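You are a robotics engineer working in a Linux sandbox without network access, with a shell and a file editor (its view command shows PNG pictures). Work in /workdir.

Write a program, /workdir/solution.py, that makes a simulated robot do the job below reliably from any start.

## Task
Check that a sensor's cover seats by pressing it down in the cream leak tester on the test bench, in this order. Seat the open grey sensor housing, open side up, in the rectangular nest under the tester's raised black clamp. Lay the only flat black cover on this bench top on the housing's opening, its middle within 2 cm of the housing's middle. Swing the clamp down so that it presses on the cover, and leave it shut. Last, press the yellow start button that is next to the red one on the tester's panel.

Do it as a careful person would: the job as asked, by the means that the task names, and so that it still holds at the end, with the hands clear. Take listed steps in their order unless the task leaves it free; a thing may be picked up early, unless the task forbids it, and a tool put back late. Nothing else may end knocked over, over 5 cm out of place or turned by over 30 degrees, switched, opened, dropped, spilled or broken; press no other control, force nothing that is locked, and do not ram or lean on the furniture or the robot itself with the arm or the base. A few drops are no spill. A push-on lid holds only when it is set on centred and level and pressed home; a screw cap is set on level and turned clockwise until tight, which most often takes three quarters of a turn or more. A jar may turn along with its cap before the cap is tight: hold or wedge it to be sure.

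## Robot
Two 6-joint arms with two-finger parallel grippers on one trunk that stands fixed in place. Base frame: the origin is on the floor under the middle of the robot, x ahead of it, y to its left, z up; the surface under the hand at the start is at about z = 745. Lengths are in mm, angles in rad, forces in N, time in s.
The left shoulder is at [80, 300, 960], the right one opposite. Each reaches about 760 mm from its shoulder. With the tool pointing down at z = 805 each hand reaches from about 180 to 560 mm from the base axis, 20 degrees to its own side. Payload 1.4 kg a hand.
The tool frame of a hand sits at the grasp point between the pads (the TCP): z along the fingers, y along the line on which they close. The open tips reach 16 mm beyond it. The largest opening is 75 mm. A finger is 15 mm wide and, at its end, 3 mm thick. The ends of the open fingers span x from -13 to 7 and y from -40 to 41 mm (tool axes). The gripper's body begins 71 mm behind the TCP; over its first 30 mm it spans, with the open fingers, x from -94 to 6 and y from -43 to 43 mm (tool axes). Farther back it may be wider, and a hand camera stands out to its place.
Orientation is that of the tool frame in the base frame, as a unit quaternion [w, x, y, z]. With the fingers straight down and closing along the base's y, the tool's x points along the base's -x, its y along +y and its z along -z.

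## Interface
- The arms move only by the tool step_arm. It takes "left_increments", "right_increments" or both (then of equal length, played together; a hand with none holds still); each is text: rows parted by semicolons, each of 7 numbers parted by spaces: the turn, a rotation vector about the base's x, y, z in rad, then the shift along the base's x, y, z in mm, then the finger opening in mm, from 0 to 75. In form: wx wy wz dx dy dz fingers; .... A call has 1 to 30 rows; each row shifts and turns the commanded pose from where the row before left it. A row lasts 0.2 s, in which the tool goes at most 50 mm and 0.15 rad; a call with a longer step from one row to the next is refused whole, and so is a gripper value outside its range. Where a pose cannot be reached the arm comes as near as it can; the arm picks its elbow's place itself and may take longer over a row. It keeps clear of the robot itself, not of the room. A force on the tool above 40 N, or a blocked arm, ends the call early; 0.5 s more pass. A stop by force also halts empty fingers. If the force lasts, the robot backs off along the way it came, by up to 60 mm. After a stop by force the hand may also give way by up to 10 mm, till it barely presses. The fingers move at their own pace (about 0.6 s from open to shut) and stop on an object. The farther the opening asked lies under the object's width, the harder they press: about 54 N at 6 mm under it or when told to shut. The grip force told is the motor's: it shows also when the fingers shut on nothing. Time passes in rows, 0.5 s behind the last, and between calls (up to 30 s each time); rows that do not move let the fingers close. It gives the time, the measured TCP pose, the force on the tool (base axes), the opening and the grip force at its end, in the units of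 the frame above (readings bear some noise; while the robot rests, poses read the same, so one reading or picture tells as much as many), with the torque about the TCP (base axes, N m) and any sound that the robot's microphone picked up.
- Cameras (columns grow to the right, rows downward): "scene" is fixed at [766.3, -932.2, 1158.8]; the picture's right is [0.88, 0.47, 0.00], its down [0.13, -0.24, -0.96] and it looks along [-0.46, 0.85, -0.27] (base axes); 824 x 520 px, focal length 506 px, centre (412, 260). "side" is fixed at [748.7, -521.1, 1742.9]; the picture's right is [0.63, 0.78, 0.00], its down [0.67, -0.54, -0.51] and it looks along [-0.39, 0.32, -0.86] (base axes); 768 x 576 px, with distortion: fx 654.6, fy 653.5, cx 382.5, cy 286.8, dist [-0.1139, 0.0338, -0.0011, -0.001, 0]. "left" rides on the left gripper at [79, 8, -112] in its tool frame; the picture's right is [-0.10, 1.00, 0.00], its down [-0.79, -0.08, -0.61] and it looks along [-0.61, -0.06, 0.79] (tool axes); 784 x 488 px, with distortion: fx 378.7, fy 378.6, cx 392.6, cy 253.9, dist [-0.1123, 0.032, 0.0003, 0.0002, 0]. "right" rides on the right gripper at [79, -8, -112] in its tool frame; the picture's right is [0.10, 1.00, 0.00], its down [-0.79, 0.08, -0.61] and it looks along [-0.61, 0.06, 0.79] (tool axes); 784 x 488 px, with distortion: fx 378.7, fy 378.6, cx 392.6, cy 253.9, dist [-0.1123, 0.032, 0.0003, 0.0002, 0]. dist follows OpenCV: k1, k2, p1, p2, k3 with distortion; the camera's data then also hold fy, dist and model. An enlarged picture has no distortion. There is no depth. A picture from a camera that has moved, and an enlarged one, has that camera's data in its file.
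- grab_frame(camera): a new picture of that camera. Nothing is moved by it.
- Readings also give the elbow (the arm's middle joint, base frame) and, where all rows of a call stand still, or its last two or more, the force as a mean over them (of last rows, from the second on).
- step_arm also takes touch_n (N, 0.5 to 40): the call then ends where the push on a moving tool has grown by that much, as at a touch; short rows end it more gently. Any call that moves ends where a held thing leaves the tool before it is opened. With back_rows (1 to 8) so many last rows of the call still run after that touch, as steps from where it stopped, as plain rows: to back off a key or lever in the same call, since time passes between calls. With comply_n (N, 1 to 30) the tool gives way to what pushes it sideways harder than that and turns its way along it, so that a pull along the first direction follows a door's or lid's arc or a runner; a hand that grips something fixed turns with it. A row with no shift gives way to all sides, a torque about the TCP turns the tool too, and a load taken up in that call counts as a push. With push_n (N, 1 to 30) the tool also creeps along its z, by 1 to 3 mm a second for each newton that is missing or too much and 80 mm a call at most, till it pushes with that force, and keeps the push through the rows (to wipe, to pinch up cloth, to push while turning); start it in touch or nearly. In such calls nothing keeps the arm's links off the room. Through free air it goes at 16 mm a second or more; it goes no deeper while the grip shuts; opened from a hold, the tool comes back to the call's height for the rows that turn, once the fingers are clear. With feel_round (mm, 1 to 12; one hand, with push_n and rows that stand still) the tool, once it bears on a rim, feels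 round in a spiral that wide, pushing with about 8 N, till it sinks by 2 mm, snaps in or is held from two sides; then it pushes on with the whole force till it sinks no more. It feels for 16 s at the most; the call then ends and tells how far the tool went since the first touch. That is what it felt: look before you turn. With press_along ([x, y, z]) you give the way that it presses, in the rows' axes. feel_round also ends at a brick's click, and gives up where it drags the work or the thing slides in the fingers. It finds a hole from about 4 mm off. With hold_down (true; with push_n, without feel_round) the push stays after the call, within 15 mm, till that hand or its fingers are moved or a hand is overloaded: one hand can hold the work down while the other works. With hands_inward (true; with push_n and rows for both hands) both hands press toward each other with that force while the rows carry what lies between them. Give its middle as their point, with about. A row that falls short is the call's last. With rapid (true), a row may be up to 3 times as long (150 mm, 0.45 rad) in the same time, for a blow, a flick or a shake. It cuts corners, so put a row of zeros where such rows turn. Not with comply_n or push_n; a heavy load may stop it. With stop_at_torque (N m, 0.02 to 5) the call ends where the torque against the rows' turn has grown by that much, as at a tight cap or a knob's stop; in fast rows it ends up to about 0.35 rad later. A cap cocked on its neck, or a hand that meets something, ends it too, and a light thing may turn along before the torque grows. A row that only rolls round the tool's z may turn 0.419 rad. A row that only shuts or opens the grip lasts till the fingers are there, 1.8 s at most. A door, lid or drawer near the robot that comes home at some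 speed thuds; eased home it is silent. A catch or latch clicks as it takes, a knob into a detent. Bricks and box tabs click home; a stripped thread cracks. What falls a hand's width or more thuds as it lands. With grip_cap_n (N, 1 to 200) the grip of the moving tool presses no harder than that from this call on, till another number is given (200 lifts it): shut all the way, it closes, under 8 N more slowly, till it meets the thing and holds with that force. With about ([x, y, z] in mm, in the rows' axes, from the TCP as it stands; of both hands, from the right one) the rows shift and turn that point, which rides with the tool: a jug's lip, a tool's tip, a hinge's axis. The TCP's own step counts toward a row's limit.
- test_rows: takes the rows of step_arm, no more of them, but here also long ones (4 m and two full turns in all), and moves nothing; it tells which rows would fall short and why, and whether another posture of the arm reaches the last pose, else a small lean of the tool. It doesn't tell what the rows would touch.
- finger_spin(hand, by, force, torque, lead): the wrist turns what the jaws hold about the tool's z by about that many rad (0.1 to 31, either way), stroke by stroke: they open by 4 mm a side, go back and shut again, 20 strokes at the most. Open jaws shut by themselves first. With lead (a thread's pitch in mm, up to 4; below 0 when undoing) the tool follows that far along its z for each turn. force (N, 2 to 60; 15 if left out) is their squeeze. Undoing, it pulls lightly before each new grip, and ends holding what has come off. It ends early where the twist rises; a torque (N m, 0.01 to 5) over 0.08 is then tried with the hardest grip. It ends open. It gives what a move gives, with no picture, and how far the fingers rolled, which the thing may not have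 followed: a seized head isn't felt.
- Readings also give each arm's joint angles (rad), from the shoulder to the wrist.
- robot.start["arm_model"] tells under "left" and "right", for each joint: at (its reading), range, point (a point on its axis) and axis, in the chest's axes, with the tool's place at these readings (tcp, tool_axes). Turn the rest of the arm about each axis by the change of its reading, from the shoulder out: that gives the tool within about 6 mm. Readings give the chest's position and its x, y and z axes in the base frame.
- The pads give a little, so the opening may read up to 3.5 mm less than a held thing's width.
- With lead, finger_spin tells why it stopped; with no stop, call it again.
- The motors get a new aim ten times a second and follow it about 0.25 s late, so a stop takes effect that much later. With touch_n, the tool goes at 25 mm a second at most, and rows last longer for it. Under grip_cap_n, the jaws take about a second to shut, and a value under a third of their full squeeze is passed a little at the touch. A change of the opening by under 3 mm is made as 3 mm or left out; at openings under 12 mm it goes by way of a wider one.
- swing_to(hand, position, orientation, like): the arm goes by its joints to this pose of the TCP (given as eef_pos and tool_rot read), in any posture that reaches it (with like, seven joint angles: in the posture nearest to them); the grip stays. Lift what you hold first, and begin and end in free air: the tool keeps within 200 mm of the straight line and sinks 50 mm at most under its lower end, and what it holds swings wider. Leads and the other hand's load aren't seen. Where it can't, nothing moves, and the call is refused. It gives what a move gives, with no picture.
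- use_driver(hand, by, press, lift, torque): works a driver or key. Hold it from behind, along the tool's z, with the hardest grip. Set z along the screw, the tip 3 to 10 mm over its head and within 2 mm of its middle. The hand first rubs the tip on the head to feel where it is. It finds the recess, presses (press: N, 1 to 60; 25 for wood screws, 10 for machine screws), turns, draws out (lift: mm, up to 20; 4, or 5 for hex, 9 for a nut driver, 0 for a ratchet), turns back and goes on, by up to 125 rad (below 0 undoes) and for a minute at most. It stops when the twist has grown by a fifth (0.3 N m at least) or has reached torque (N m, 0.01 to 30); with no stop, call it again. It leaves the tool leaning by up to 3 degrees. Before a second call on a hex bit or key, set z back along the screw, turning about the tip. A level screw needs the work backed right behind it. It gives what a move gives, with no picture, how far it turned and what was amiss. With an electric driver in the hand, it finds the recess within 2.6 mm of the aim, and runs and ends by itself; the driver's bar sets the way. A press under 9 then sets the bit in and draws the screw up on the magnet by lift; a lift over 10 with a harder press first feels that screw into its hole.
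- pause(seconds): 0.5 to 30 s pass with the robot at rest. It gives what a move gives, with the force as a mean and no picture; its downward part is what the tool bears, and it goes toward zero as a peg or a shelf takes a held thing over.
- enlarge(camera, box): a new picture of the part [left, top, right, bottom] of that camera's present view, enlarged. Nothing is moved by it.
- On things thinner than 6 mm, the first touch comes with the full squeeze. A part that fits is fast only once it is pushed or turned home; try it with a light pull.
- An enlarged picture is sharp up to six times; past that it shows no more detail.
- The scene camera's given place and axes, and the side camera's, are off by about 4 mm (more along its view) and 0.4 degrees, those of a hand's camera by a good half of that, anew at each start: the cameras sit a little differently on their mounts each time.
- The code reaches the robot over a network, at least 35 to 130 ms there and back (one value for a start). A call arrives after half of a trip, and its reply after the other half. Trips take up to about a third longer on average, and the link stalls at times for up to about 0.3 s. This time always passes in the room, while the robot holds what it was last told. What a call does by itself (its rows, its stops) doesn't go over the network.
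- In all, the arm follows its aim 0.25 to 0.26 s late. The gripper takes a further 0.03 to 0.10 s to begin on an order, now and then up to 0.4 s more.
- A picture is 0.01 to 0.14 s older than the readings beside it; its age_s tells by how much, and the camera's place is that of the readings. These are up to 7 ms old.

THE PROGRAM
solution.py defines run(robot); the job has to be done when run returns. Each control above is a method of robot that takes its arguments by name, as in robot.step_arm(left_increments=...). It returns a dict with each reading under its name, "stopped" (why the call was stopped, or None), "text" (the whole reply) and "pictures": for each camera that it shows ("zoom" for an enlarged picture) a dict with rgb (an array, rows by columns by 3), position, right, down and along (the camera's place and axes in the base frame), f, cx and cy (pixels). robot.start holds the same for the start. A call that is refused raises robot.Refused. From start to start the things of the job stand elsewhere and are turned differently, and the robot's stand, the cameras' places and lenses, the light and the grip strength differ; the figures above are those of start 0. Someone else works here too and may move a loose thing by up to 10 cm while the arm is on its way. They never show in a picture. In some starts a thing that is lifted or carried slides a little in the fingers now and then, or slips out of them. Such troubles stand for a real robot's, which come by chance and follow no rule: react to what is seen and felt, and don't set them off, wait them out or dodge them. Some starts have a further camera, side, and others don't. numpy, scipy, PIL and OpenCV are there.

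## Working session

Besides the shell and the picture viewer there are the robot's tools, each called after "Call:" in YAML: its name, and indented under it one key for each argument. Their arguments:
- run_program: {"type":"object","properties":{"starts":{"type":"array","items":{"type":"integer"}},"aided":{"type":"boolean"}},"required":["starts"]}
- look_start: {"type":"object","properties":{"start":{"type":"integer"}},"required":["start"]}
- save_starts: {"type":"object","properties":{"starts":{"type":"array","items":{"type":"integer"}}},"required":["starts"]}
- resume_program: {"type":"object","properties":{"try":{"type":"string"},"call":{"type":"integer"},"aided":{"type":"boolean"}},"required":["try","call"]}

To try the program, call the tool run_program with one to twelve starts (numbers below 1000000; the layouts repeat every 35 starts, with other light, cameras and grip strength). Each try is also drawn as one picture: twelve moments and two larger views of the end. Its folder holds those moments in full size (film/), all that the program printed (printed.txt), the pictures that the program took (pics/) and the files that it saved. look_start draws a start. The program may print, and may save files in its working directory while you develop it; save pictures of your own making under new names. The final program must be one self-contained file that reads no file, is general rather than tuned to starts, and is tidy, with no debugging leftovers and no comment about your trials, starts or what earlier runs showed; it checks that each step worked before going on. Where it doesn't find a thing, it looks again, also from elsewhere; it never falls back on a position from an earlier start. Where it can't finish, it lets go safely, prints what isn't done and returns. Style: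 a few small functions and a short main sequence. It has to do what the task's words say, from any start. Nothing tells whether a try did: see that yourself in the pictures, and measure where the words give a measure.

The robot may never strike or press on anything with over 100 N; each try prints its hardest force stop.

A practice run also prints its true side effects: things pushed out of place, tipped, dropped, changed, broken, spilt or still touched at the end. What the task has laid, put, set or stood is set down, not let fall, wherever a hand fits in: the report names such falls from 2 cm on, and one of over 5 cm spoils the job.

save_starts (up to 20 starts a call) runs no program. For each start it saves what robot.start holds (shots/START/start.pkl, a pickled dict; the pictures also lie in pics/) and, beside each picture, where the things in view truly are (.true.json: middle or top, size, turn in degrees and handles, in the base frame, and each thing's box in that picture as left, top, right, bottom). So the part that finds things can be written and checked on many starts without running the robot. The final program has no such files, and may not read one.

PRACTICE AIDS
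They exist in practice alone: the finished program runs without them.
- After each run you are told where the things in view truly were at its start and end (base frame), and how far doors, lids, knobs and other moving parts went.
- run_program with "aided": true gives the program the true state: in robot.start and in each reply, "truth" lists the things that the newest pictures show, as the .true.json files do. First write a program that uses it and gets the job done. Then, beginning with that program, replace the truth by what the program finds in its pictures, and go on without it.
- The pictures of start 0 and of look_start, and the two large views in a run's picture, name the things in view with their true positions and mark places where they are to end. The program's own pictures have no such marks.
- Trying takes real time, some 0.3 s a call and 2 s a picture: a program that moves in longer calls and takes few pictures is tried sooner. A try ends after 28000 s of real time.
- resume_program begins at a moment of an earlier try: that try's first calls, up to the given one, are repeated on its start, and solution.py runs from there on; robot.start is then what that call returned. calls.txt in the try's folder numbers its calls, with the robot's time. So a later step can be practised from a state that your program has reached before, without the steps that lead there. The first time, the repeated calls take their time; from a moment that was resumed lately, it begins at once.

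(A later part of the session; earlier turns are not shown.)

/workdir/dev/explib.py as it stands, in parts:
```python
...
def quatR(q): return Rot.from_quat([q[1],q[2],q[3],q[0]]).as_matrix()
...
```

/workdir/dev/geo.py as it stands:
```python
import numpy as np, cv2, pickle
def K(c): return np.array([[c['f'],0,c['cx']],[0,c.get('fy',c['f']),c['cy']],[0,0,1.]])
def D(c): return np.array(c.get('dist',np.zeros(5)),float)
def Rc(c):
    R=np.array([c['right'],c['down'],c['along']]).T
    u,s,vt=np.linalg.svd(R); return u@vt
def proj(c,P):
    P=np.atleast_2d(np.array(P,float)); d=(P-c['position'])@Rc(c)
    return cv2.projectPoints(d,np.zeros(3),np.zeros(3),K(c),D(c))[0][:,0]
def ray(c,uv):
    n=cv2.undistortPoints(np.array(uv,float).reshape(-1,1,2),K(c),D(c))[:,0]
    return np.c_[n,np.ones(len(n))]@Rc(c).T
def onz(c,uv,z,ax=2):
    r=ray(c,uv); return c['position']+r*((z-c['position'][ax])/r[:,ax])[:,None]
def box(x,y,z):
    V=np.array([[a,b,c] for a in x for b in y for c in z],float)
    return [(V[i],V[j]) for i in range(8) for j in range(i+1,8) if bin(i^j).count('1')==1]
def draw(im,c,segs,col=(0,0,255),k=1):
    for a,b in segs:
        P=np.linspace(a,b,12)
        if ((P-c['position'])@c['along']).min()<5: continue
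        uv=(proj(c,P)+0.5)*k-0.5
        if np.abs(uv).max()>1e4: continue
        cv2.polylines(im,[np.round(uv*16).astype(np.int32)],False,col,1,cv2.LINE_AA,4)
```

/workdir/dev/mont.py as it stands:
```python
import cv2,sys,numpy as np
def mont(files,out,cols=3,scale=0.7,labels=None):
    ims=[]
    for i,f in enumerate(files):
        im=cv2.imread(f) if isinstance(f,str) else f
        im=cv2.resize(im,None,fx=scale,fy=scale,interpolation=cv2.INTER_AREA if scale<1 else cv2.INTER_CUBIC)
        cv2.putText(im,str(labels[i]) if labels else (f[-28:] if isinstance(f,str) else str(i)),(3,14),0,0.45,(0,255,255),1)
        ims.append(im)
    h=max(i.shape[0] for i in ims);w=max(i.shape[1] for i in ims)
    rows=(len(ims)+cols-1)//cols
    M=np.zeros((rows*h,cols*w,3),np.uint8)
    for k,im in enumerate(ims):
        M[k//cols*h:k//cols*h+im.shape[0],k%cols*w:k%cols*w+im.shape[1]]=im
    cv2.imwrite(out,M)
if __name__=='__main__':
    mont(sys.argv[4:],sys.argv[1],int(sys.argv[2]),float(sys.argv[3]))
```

```bash
cd /workdir; cut -c1-200 runs/006_start8/printed.txt | head -24;  cut -c1-200 runs/006_start0/printed.txt | head -5
python3 - <<'E'
import pickle,sys,cv2
sys.path.insert(0,'dev')
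from mont import mont
L=pickle.load(open('runs/006_start8/log.pkl','rb'))[:-1]
L=[L[i] for i in (0,1,2,3,4,5,6,9,13,14,26,31)]
ims=[l['reply']['pictures'][l['cam']]['rgb'][:,:,::-1].copy() for l in L]
mont(ims,'dev/m1.png',3,0.75,[l['tag']+l['cam'] for l in L])
E
```

```text
mid t 1.8 p [ 302.  -249.8  998.1] eul [ -0.  -10.    0.5] F [3.7, -1.4, 0.2] w 74.9 0.0 q [0.188, -0.087, 0.0, 1.822, 1.234, 1.595, 0.187] stop None []
0 t 3.5 p [ 298.7 -137.4 1064.3] eul [ 0.2 -9.9  0.4] F [2.2, -0.3, 1.2] w 74.9 0.1 q [0.567, 0.124, 0.0, 1.335, 1.532, 1.658, 0.557] stop None []
1 t 5.1 p [ 280.9 -137.   974.7] eul [ 0.2 -9.5  0.3] F [3.6, 2.4, 3.5] w 74.9 0.0 q [0.6, 0.017, 0.0, 1.812, 1.171, 1.66, 0.59] stop None []
2 t 6.5 p [ 312.2 -135.6  901.3] eul [ -0.1 -10.7   0.4] F [-2.1, -0.6, 1.5] w 60.1 0.1 q [0.553, 0.145, 0.0, 1.969, 0.864, 1.663, 0.546] stop None []
w t 7.3 p [ 312.1 -135.6  901.2] eul [ -0.1 -10.7   0.4] F [-0.6, 0.5, 2.1] w 60.1 0.0 q [0.553, 0.145, 0.0, 1.97, 0.864, 1.663, 0.546] stop None []
3 t 8.6 p [ 387.3 -137.6  877.6] eul [ -0.2 -10.3   0. ] F [-6.2, -2.1, -1.3] w 51.9 0.0 q [0.445, 0.415, 0.0, 1.717, 0.848, 1.648, 0.442] stop None []
w t 9.4 p [ 387.6 -138.4  877.3] eul [ -0.2 -10.2  -0.1] F [-3.8, -0.8, -0.4] w 51.9 0.0 q [0.443, 0.417, 0.0, 1.717, 0.848, 1.648, 0.44] stop None []
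4 t 11.1 p [ 435.7 -137.6  857.2] eul [ -0.2 -14.6   0.4] F [-4.6, -1.7, -0.1] w 30.0 0.0 q [0.405, 0.536, 0.0, 1.621, 0.745, 1.667, 0.396] stop None []
w t 11.9 p [ 435.8 -137.6  857.2] eul [ -0.2 -14.6   0.4] F [-4.7, -1.8, 0.2] w 30.0 0.0 q [0.405, 0.536, 0.0, 1.621, 0.745, 1.667, 0.396] stop None []
5 t 13.1 p [ 436.1 -137.8  857.3] eul [ -0.1 -14.8   0.1] F [-3.3, -1.8, 0.3] w 0.0 41.0 q [0.407, 0.536, 0.0, 1.621, 0.745, 1.672, 0.396] stop None []
w t 13.9 p [ 436.2 -137.8  857.3] eul [ -0.1 -14.8   0.1] F [-3.4, -2.0, 0.0] w 0.0 40.2 q [0.407, 0.536, 0.0, 1.621, 0.745, 1.672, 0.396] stop None []
6 t 15.0 p [ 467.5 -138.6  828.4] eul [ -0.3 -14.9  -0.1] F [-6.5, -3.2, -0.4] w 74.9 0.1 q [0.377, 0.677, 0.0, 1.513, 0.707, 1.669, 0.372] stop None []
w t 15.9 p [ 467.6 -138.6  828.5] eul [ -0.3 -15.1  -0.1] F [-4.3, -0.4, -0.3] w 74.9 0.0 q [0.377, 0.677, 0.0, 1.513, 0.707, 1.669, 0.372] stop None []
7 t 17.6 p [ 392.2 -235.8  874.9] eul [ 29.7 -10.4  -0. ] F [5.8, 2.4, -0.2] w 74.9 0.1 q [0.202, 0.319, 0.0, 1.861, 0.787, 1.515, -0.311] stop None []
8 t 19.4 p [ 438.7 -216.5  857.2] eul [59.7 -0.6  0.3] F [-4.3, -1.7, 0.0] w 74.9 0.0 q [0.29, 0.635, 0.0, 1.475, 1.028, 1.56, -0.752] stop None []
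9 t 21.3 p [ 458.8 -167.8  829.1] eul [89.7 -0.3  0.2] F [1.2, 0.2, 1.1] w 74.9 0.2 q [0.414, 0.744, 0.0, 1.412, 0.986, 1.566, -1.152] stop None []
10 t 23.5 p [ 440.6 -137.9  878.1] eul [45.2 -0.4  0.2] F [-6.8, -4.5, -0.7] w 74.9 0.1 q [0.436, 0.766, 0.0, 1.169, 1.199, 1.564, -0.351] stop None []
11 t 26.4 p [420.2 -57.2 870. ] eul [-29.8  -9.7  -0.2] F [7.1, 2.8, 0.0] w 74.9 0.0 q [0.562, 0.693, 0.0, 1.311, 1.063, 1.721, 1.077] stop None []
12 t 28.3 p [458.5 -86.  848.2] eul [-59.5  -0.5   0.4] F [-9.1, -4.2, -1.0] w 74.9 0.1 q [0.4, 0.794, 0.0, 1.243, 1.096, 1.578, 1.438] stop None []
13 t 30.0 p [ 478.  -115.7  821.1] eul [-89.6  -0.4  -0.2] F [8.3, 4.3, -0.4] w 51.9 0.0 q [0.325, 0.78, 0.0, 1.379, 0.99, 1.576, 1.89] stop None []
w t 30.8 p [ 478.  -115.9  820.8] eul [-89.6  -0.4  -0.2] F [4.6, 1.6, -0.9] w 51.9 0.0 q [0.325, 0.78, 0.0, 1.379, 0.99, 1.576, 1.89] stop None []
14 t 32.0 p [ 509.5 -136.1  809.4] eul [-90.2  -0.2   0.6] F [-3.9, 0.2, 1.1] w 51.9 0.0 q [0.264, 0.88, 0.0, 1.248, 1.005, 1.576, 1.836] stop None []
15 t 32.9 p [ 528.7 -135.1  794.7] eul [-90.   -0.2   0.3] F [-11.6, -2.9, -0.4] w 51.9 0.1 q [0.255, 0.99, 0.0, 1.101, 1.047, 1.576, 1.826] stop None []
16 t 33.9 p [ 517.8 -135.2  789.5] eul [-90.    0.1   1.4] F [10.0, 2.2, 0.0] w 51.9 0.7 q [0.258, 0.929, 0.0, 1.241, 0.948, 1.574, 1.829] stop None []
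mid t 1.9 p [ 301.5 -251.3  999.2] eul [-0.1 -9.8  0.2] F [1.8, 0.7, 1.4] w 74.9 0.2 q [0.187, -0.087, 0.0, 1.815, 1.244, 1.6, 0.185] stop None []
0 t 3.3 p [ 261.2 -212.6 1063.7] eul [ 0.2 -9.1  0.1] F [0.7, -1.4, -1.9] w 74.9 0.1 q [0.38, -0.124, 0.0, 1.588, 1.531, 1.627, 0.372] stop None []
1 t 4.8 p [ 241.7 -212.2  978.7] eul [ 0.2 -9.5  0.2] F [3.6, -0.4, 2.8] w 74.9 0.0 q [0.415, -0.26, 0.0, 2.039, 1.208, 1.634, 0.407] stop None []
2 t 6.1 p [ 273.2 -211.6  901. ] eul [ -0.4 -10.7   0.1] F [-0.1, 0.2, 2.5] w 60.2 0.1 q [0.372, -0.119, 0.0, 2.239, 0.846, 1.637, 0.37] stop None []
w t 6.9 p [ 273.2 -211.8  901. ] eul [ -0.4 -10.7   0.1] F [-0.4, 0.6, 0.8] w 60.2 0.0 q [0.372, -0.119, 0.0, 2.239, 0.846, 1.637, 0.37] stop None []
```

View /workdir/dev/m1.png

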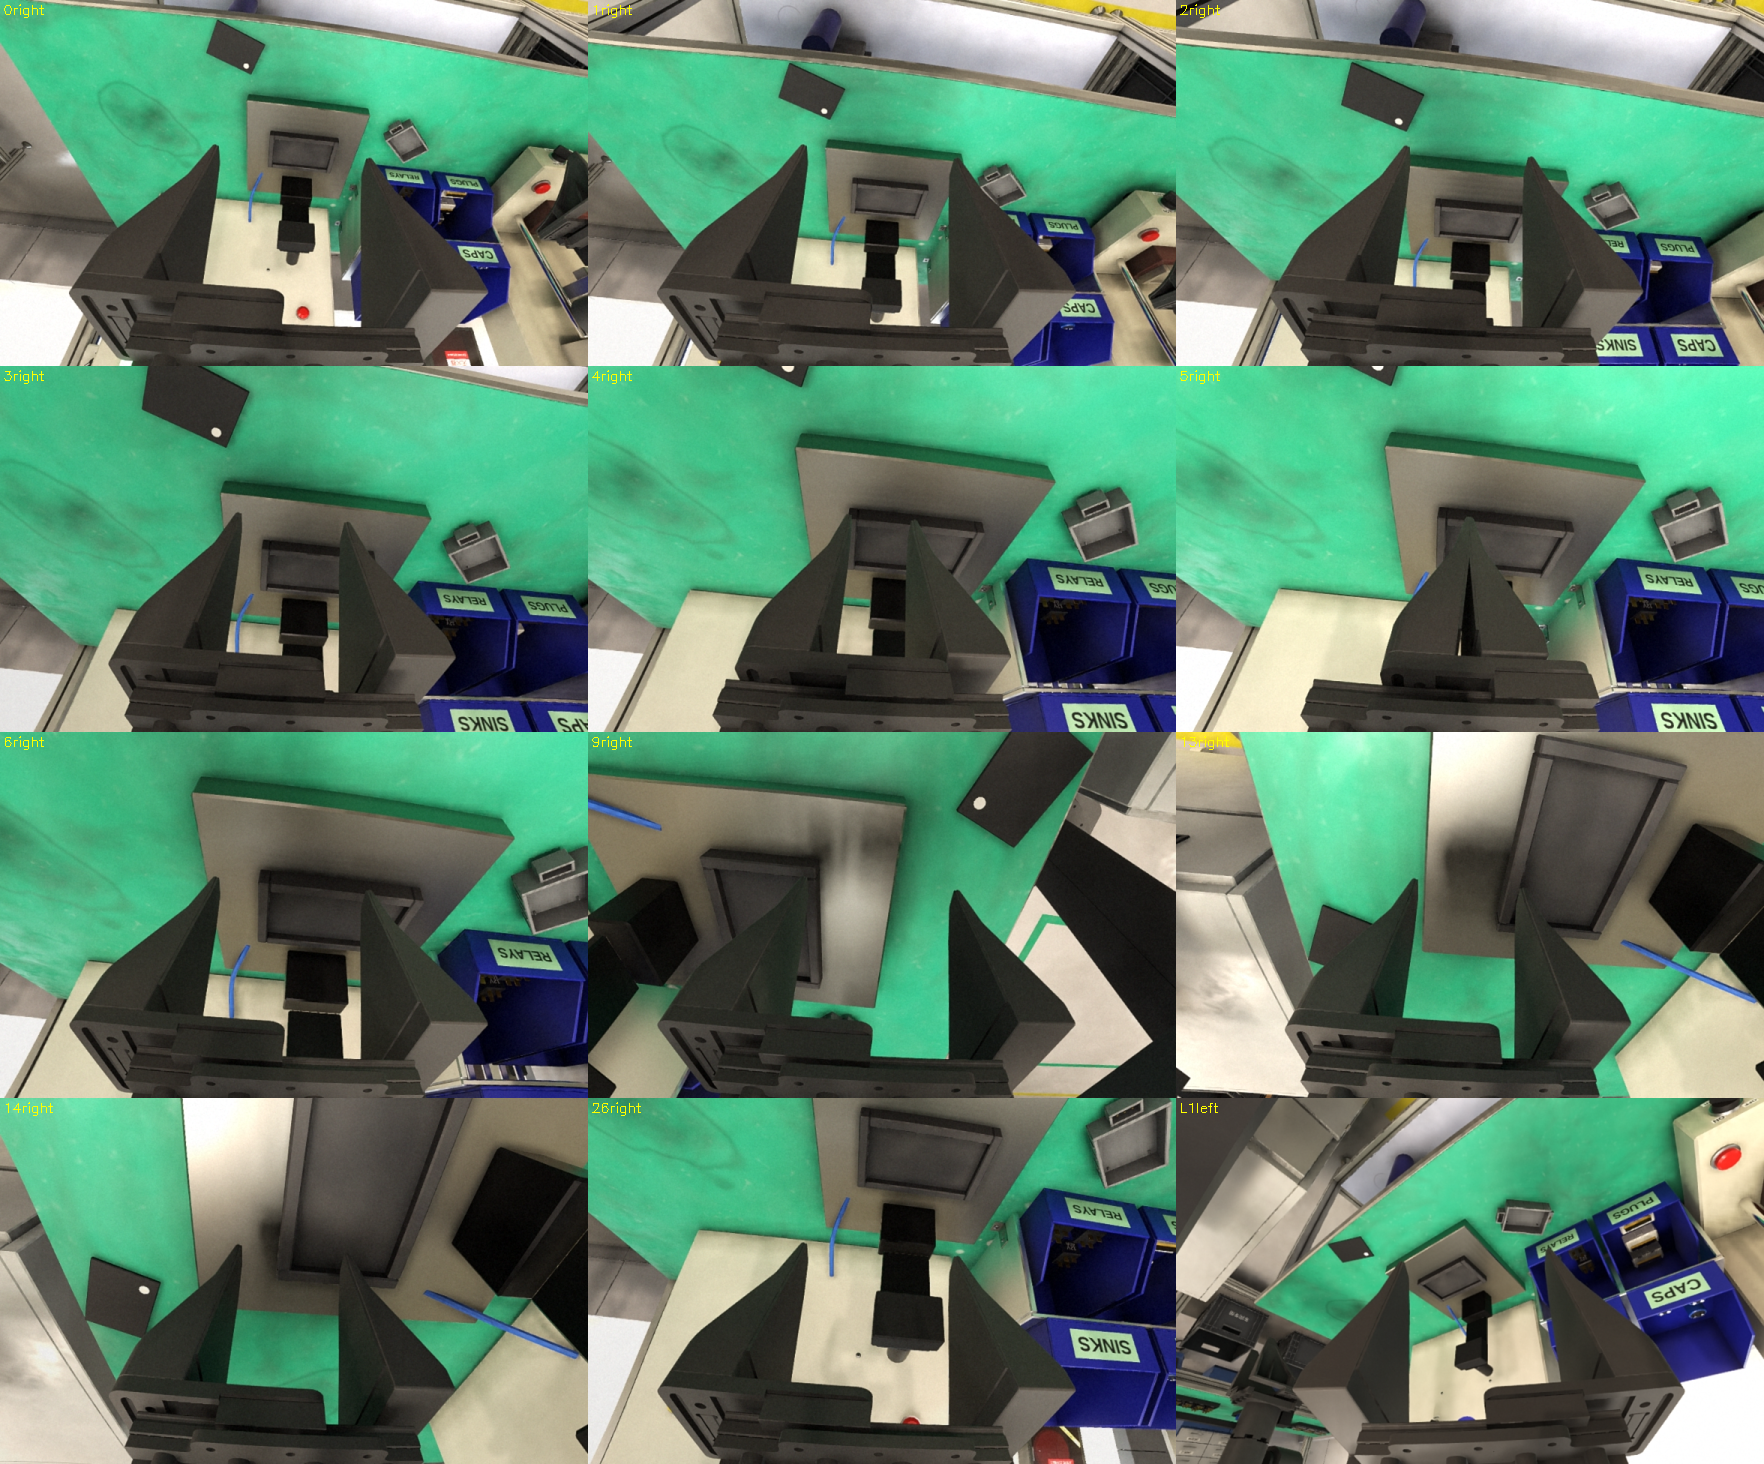

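```bash
cd /workdir; python3 - <<'E'
import pickle,sys,cv2,numpy as np
sys.path.insert(0,'dev')
from mont import mont
L=pickle.load(open('runs/006_start8/log.pkl','rb'))[:-1]
out=[]
for i in (6,4):
    im=L[i]['reply']['pictures']['right']['rgb'][170:,60:690,::-1]
    im=(255*(im/255.)**0.6).astype(np.uint8)
    im=cv2.resize(im,None,fx=2.5,fy=2.5,interpolation=cv2.INTER_CUBIC)
    for u in range(100,690,50): cv2.line(im,(int((u-60+.5)*2.5),0),(int((u-60+.5)*2.5),10),(0,0,255)); cv2.putText(im,str(u),(int((u-60)*2.5),22),0,.4,(0,0,255))
    for v in range(200,490,50): cv2.line(im,(0,int((v-170+.5)*2.5)),(10,int((v-170+.5)*2.5)),(0,0,255)); cv2.putText(im,str(v),(12,int((v-170)*2.5)),0,.4,(0,0,255))
    out.append(im)
cv2.imwrite('dev/m1.png',np.vstack(out))
E
```

```text
(no output)
```

View /workdir/dev/m1.png

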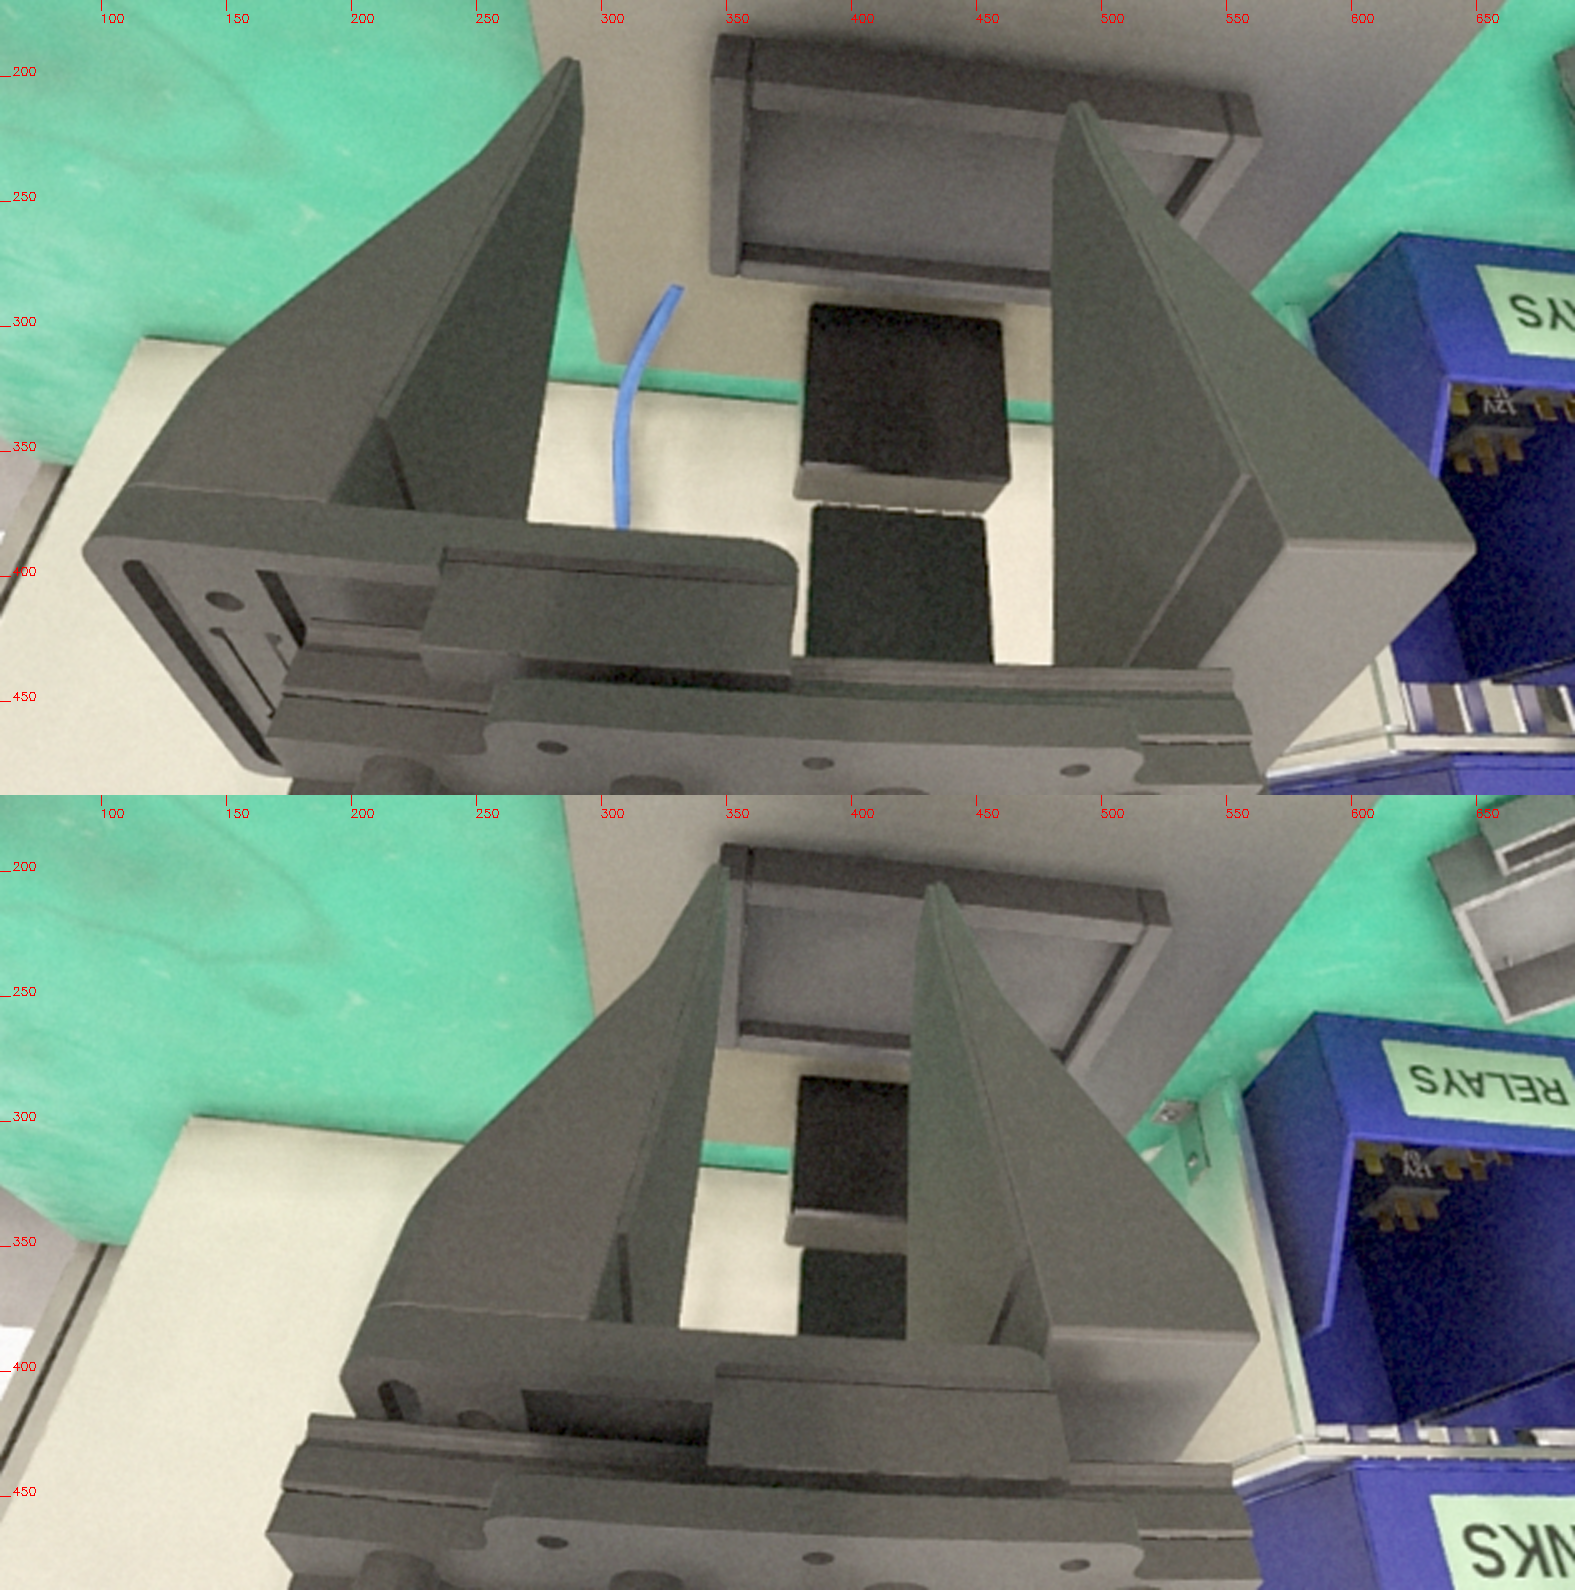

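```bash
cd /workdir; python3 - <<'E'
import sys; sys.path.insert(0,'dev')
from geo import *
from explib import quatR
np.set_printoptions(precision=1,suppress=True)
L=pickle.load(open('runs/006_start8/log.pkl','rb'))[:-1]
def toolcam(l):
    c=dict(l['reply']['pictures']['right']); p=np.array(l['last']['right_eef_pos']); R=quatR(l['last']['right_tool_rot'])
    c['position']=R.T@(c['position']-p)
    for k in('right','down','along'): c[k]=R.T@c[k]
    return c
c=toolcam(L[6]); print(c['position'],c['right'].round(3).tolist(),c['down'].round(3).tolist(),c['along'].round(3).tolist(),c['f'],c['cx'],c['cy'],c['dist'].tolist())
def uv(p,k): return (p[0]/2.5+60-.3,(p[1]-795*k)/2.5+170-.3)
P={'Ltip':(-1,(570,58),(718,864)),'Lknee':(-1,(477,155),(650,970)),'Lsh':(-1,(205,372),(420,1195)),'Lout':(-1,(83,548),(341,1378)),'Lpad':(-1,(383,418),(622,1233)),'Lline':(-1,(132,483),(378,1305)),'Lin':(-1,(330,502),(588,1319)),'Lend':(-1,(798,580),(1051,1388)),'Ltip2':(-1,(583,120),(724,920)),
'Rtip':(1,(1080,101),(937,882)),'Rsh':(1,(1440,485),(1234,1268)),'Rout':(1,(1476,548),(1259,1336)),'Rin':(1,(1286,543),(1052,1327)),'Rpad':(1,(1248,474),(1025,1260)),'Rtip2':(1,(1055,172),(916,945))}
for n,(sg,a,b) in P.items():
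    A=np.zeros((3,3));B=np.zeros(3)
    for p,k,w in((a,0,74.9),(b,1,30)):
        r=ray(c,[uv(p,k)])[0]; r/=np.linalg.norm(r); o=c['position']-[0,sg*w/2,0]
        M=np.eye(3)-np.outer(r,r); A+=M;B+=M@o
    print(n,np.linalg.solve(A,B))
print('inner-face outline')
for p in [(583,62),(583,120),(560,290),(528,520)]: print(onz(c,[uv(p,0)],-37.5,1))
for p in [(1070,105),(1055,172),(1051,300),(1055,660)]: print(onz(c,[uv(p,0)],37.5,1))
for p in [(795,657),(1232,670),(287,690)]: print(onz(c,[uv(p,0)],-71,2))
for s in range(12):
    st=pickle.load(open(f'shots/{s}/start.pkl','rb'))
    for side in('right','left'):
        c=st['pictures'][side];R=quatR(st[side+'_tool_rot']); print(s,side,R.T@(c['position']-st[side+'_eef_pos']),(R.T@c['along']).round(3).tolist(),c['f'],c['cx'],c['cy'],c['rgb'].shape,c.get('dist',[0])[0],end=' | ')
    print()
E
```

```text
[  79.1   -7.7 -110.8] [0.098, 0.995, 0.0] [-0.787, 0.077, -0.613] [-0.61, 0.06, 0.791] 378.7 392.6 253.9 [-0.1123, 0.032, 0.0003, 0.0002, 0.0]
Ltip [ 7.1 -3.  15.2]
Lknee [  6.9  -9.1 -12.1]
Lsh [  4.4 -26.6 -49.4]
Lout [  5.8 -26.1 -70.5]
Lpad [  7.6  -5.3 -55.1]
Lline [  6.3 -25.3 -63.8]
Lin [  7.4  -6.7 -64.4]
Lend [  4.5  34.1 -66.8]
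Ltip2 [-4.  -1.9 16.1]
Rtip [ 7.9  0.3 14.1]
Rsh [  8.3  23.4 -56. ]
Rout [  8.2  23.5 -63.4]
Rin [  7.7   4.  -63. ]
Rpad [  8.2   2.6 -55.7]
Rtip2 [-2.4 -1.7 10.5]
inner-face outline
[[  8.9 -37.5  11. ]]
[[  0.3 -37.5   8.7]]
[[-15.3 -37.5 -11.9]]
[[-32.7 -37.5 -38.6]]
[[ 5.1 37.5 17.2]]
[[-6.6 37.5 15.2]]
[[-21.   37.5  -0.1]]
[[-50.2  37.5 -45.5]]
[[ -1.   -3.1 -71. ]]
[[ -1.1  37.1 -71. ]]
[[-15.6 -51.7 -71. ]]
0 right [  79.4   -8.7 -110.8] [-0.607, 0.06, 0.792] 378.7 392.6 253.9 (488, 784, 3) -0.1123 | 0 left [  79.1    8.7 -111. ] [-0.608, -0.06, 0.792] 378.7 392.6 253.9 (488, 784, 3) -0.1123 | 
1 right [  79.    -7.5 -111.1] [-0.61, 0.058, 0.79] 378.7 392.6 253.9 (488, 784, 3) -0.1123 | 1 left [  80.1    8.  -111.2] [-0.609, -0.062, 0.791] 378.7 392.6 253.9 (488, 784, 3) -0.1123 | 
2 right [  80.5   -7.9 -111.3] [-0.608, 0.059, 0.792] 378.7 392.6 253.9 (488, 784, 3) -0.1123 | 2 left [  78.8    7.7 -111.2] [-0.608, -0.061, 0.792] 378.7 392.6 253.9 (488, 784, 3) -0.1123 | 
3 right [  80.2   -8.6 -110.9] [-0.609, 0.06, 0.791] 378.7 392.6 253.9 (488, 784, 3) -0.1123 | 3 left [  78.8    8.2 -111.2] [-0.608, -0.058, 0.791] 378.7 392.6 253.9 (488, 784, 3) -0.1123 | 
4 right [  78.8   -7.8 -111.1] [-0.61, 0.06, 0.79] 378.7 392.6 253.9 (488, 784, 3) -0.1123 | 4 left [  79.8    8.4 -111.1] [-0.608, -0.059, 0.792] 378.7 392.6 253.9 (488, 784, 3) -0.1123 | 
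5 right [  79.5   -7.3 -111. ] [-0.61, 0.059, 0.79] 378.7 392.6 253.9 (488, 784, 3) -0.1123 | 5 left [  79.8    7.1 -111.5] [-0.61, -0.059, 0.79] 378.7 392.6 253.9 (488, 784, 3) -0.1123 | 
6 right [  80.5   -7.4 -111.4] [-0.609, 0.058, 0.791] 378.7 392.6 253.9 (488, 784, 3) -0.1123 | 6 left [  78.7    7.4 -111.5] [-0.608, -0.061, 0.792] 378.7 392.6 253.9 (488, 784, 3) -0.1123 | 
7 right [  79.    -7.9 -111.5] [-0.61, 0.06, 0.79] 378.7 392.6 253.9 (488, 784, 3) -0.1123 | 7 left [  79.7    7.9 -111.3] [-0.609, -0.059, 0.791] 378.7 392.6 253.9 (488, 784, 3) -0.1123 | 
8 right [  78.6   -7.3 -111.1] [-0.609, 0.059, 0.791] 378.7 392.6 253.9 (488, 784, 3) -0.1123 | 8 left [  80.2    7.5 -111.5] [-0.609, -0.059, 0.791] 378.7 392.6 253.9 (488, 784, 3) -0.1123 | 
9 right [  79.4   -7.2 -111.2] [-0.609, 0.06, 0.791] 378.7 392.6 253.9 (488, 784, 3) -0.1123 | 9 left [  80.2    7.4 -111.3] [-0.61, -0.061, 0.79] 378.7 392.6 253.9 (488, 784, 3) -0.1123 | 
10 right [  78.6   -8.  -111.4] [-0.608, 0.059, 0.791] 378.7 392.6 253.9 (488, 784, 3) -0.1123 | 10 left [  79.8    8.1 -111.4] [-0.609, -0.059, 0.791] 378.7 392.6 253.9 (488, 784, 3) -0.1123 | 
11 right [  79.7   -7.5 -111.7] [-0.609, 0.06, 0.791] 378.7 392.6 253.9 (488, 784, 3) -0.1123 | 11 left [  79.7    7.2 -110.9] [-0.609, -0.059, 0.791] 378.7 392.6 253.9 (488, 784, 3) -0.1123 | 
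```

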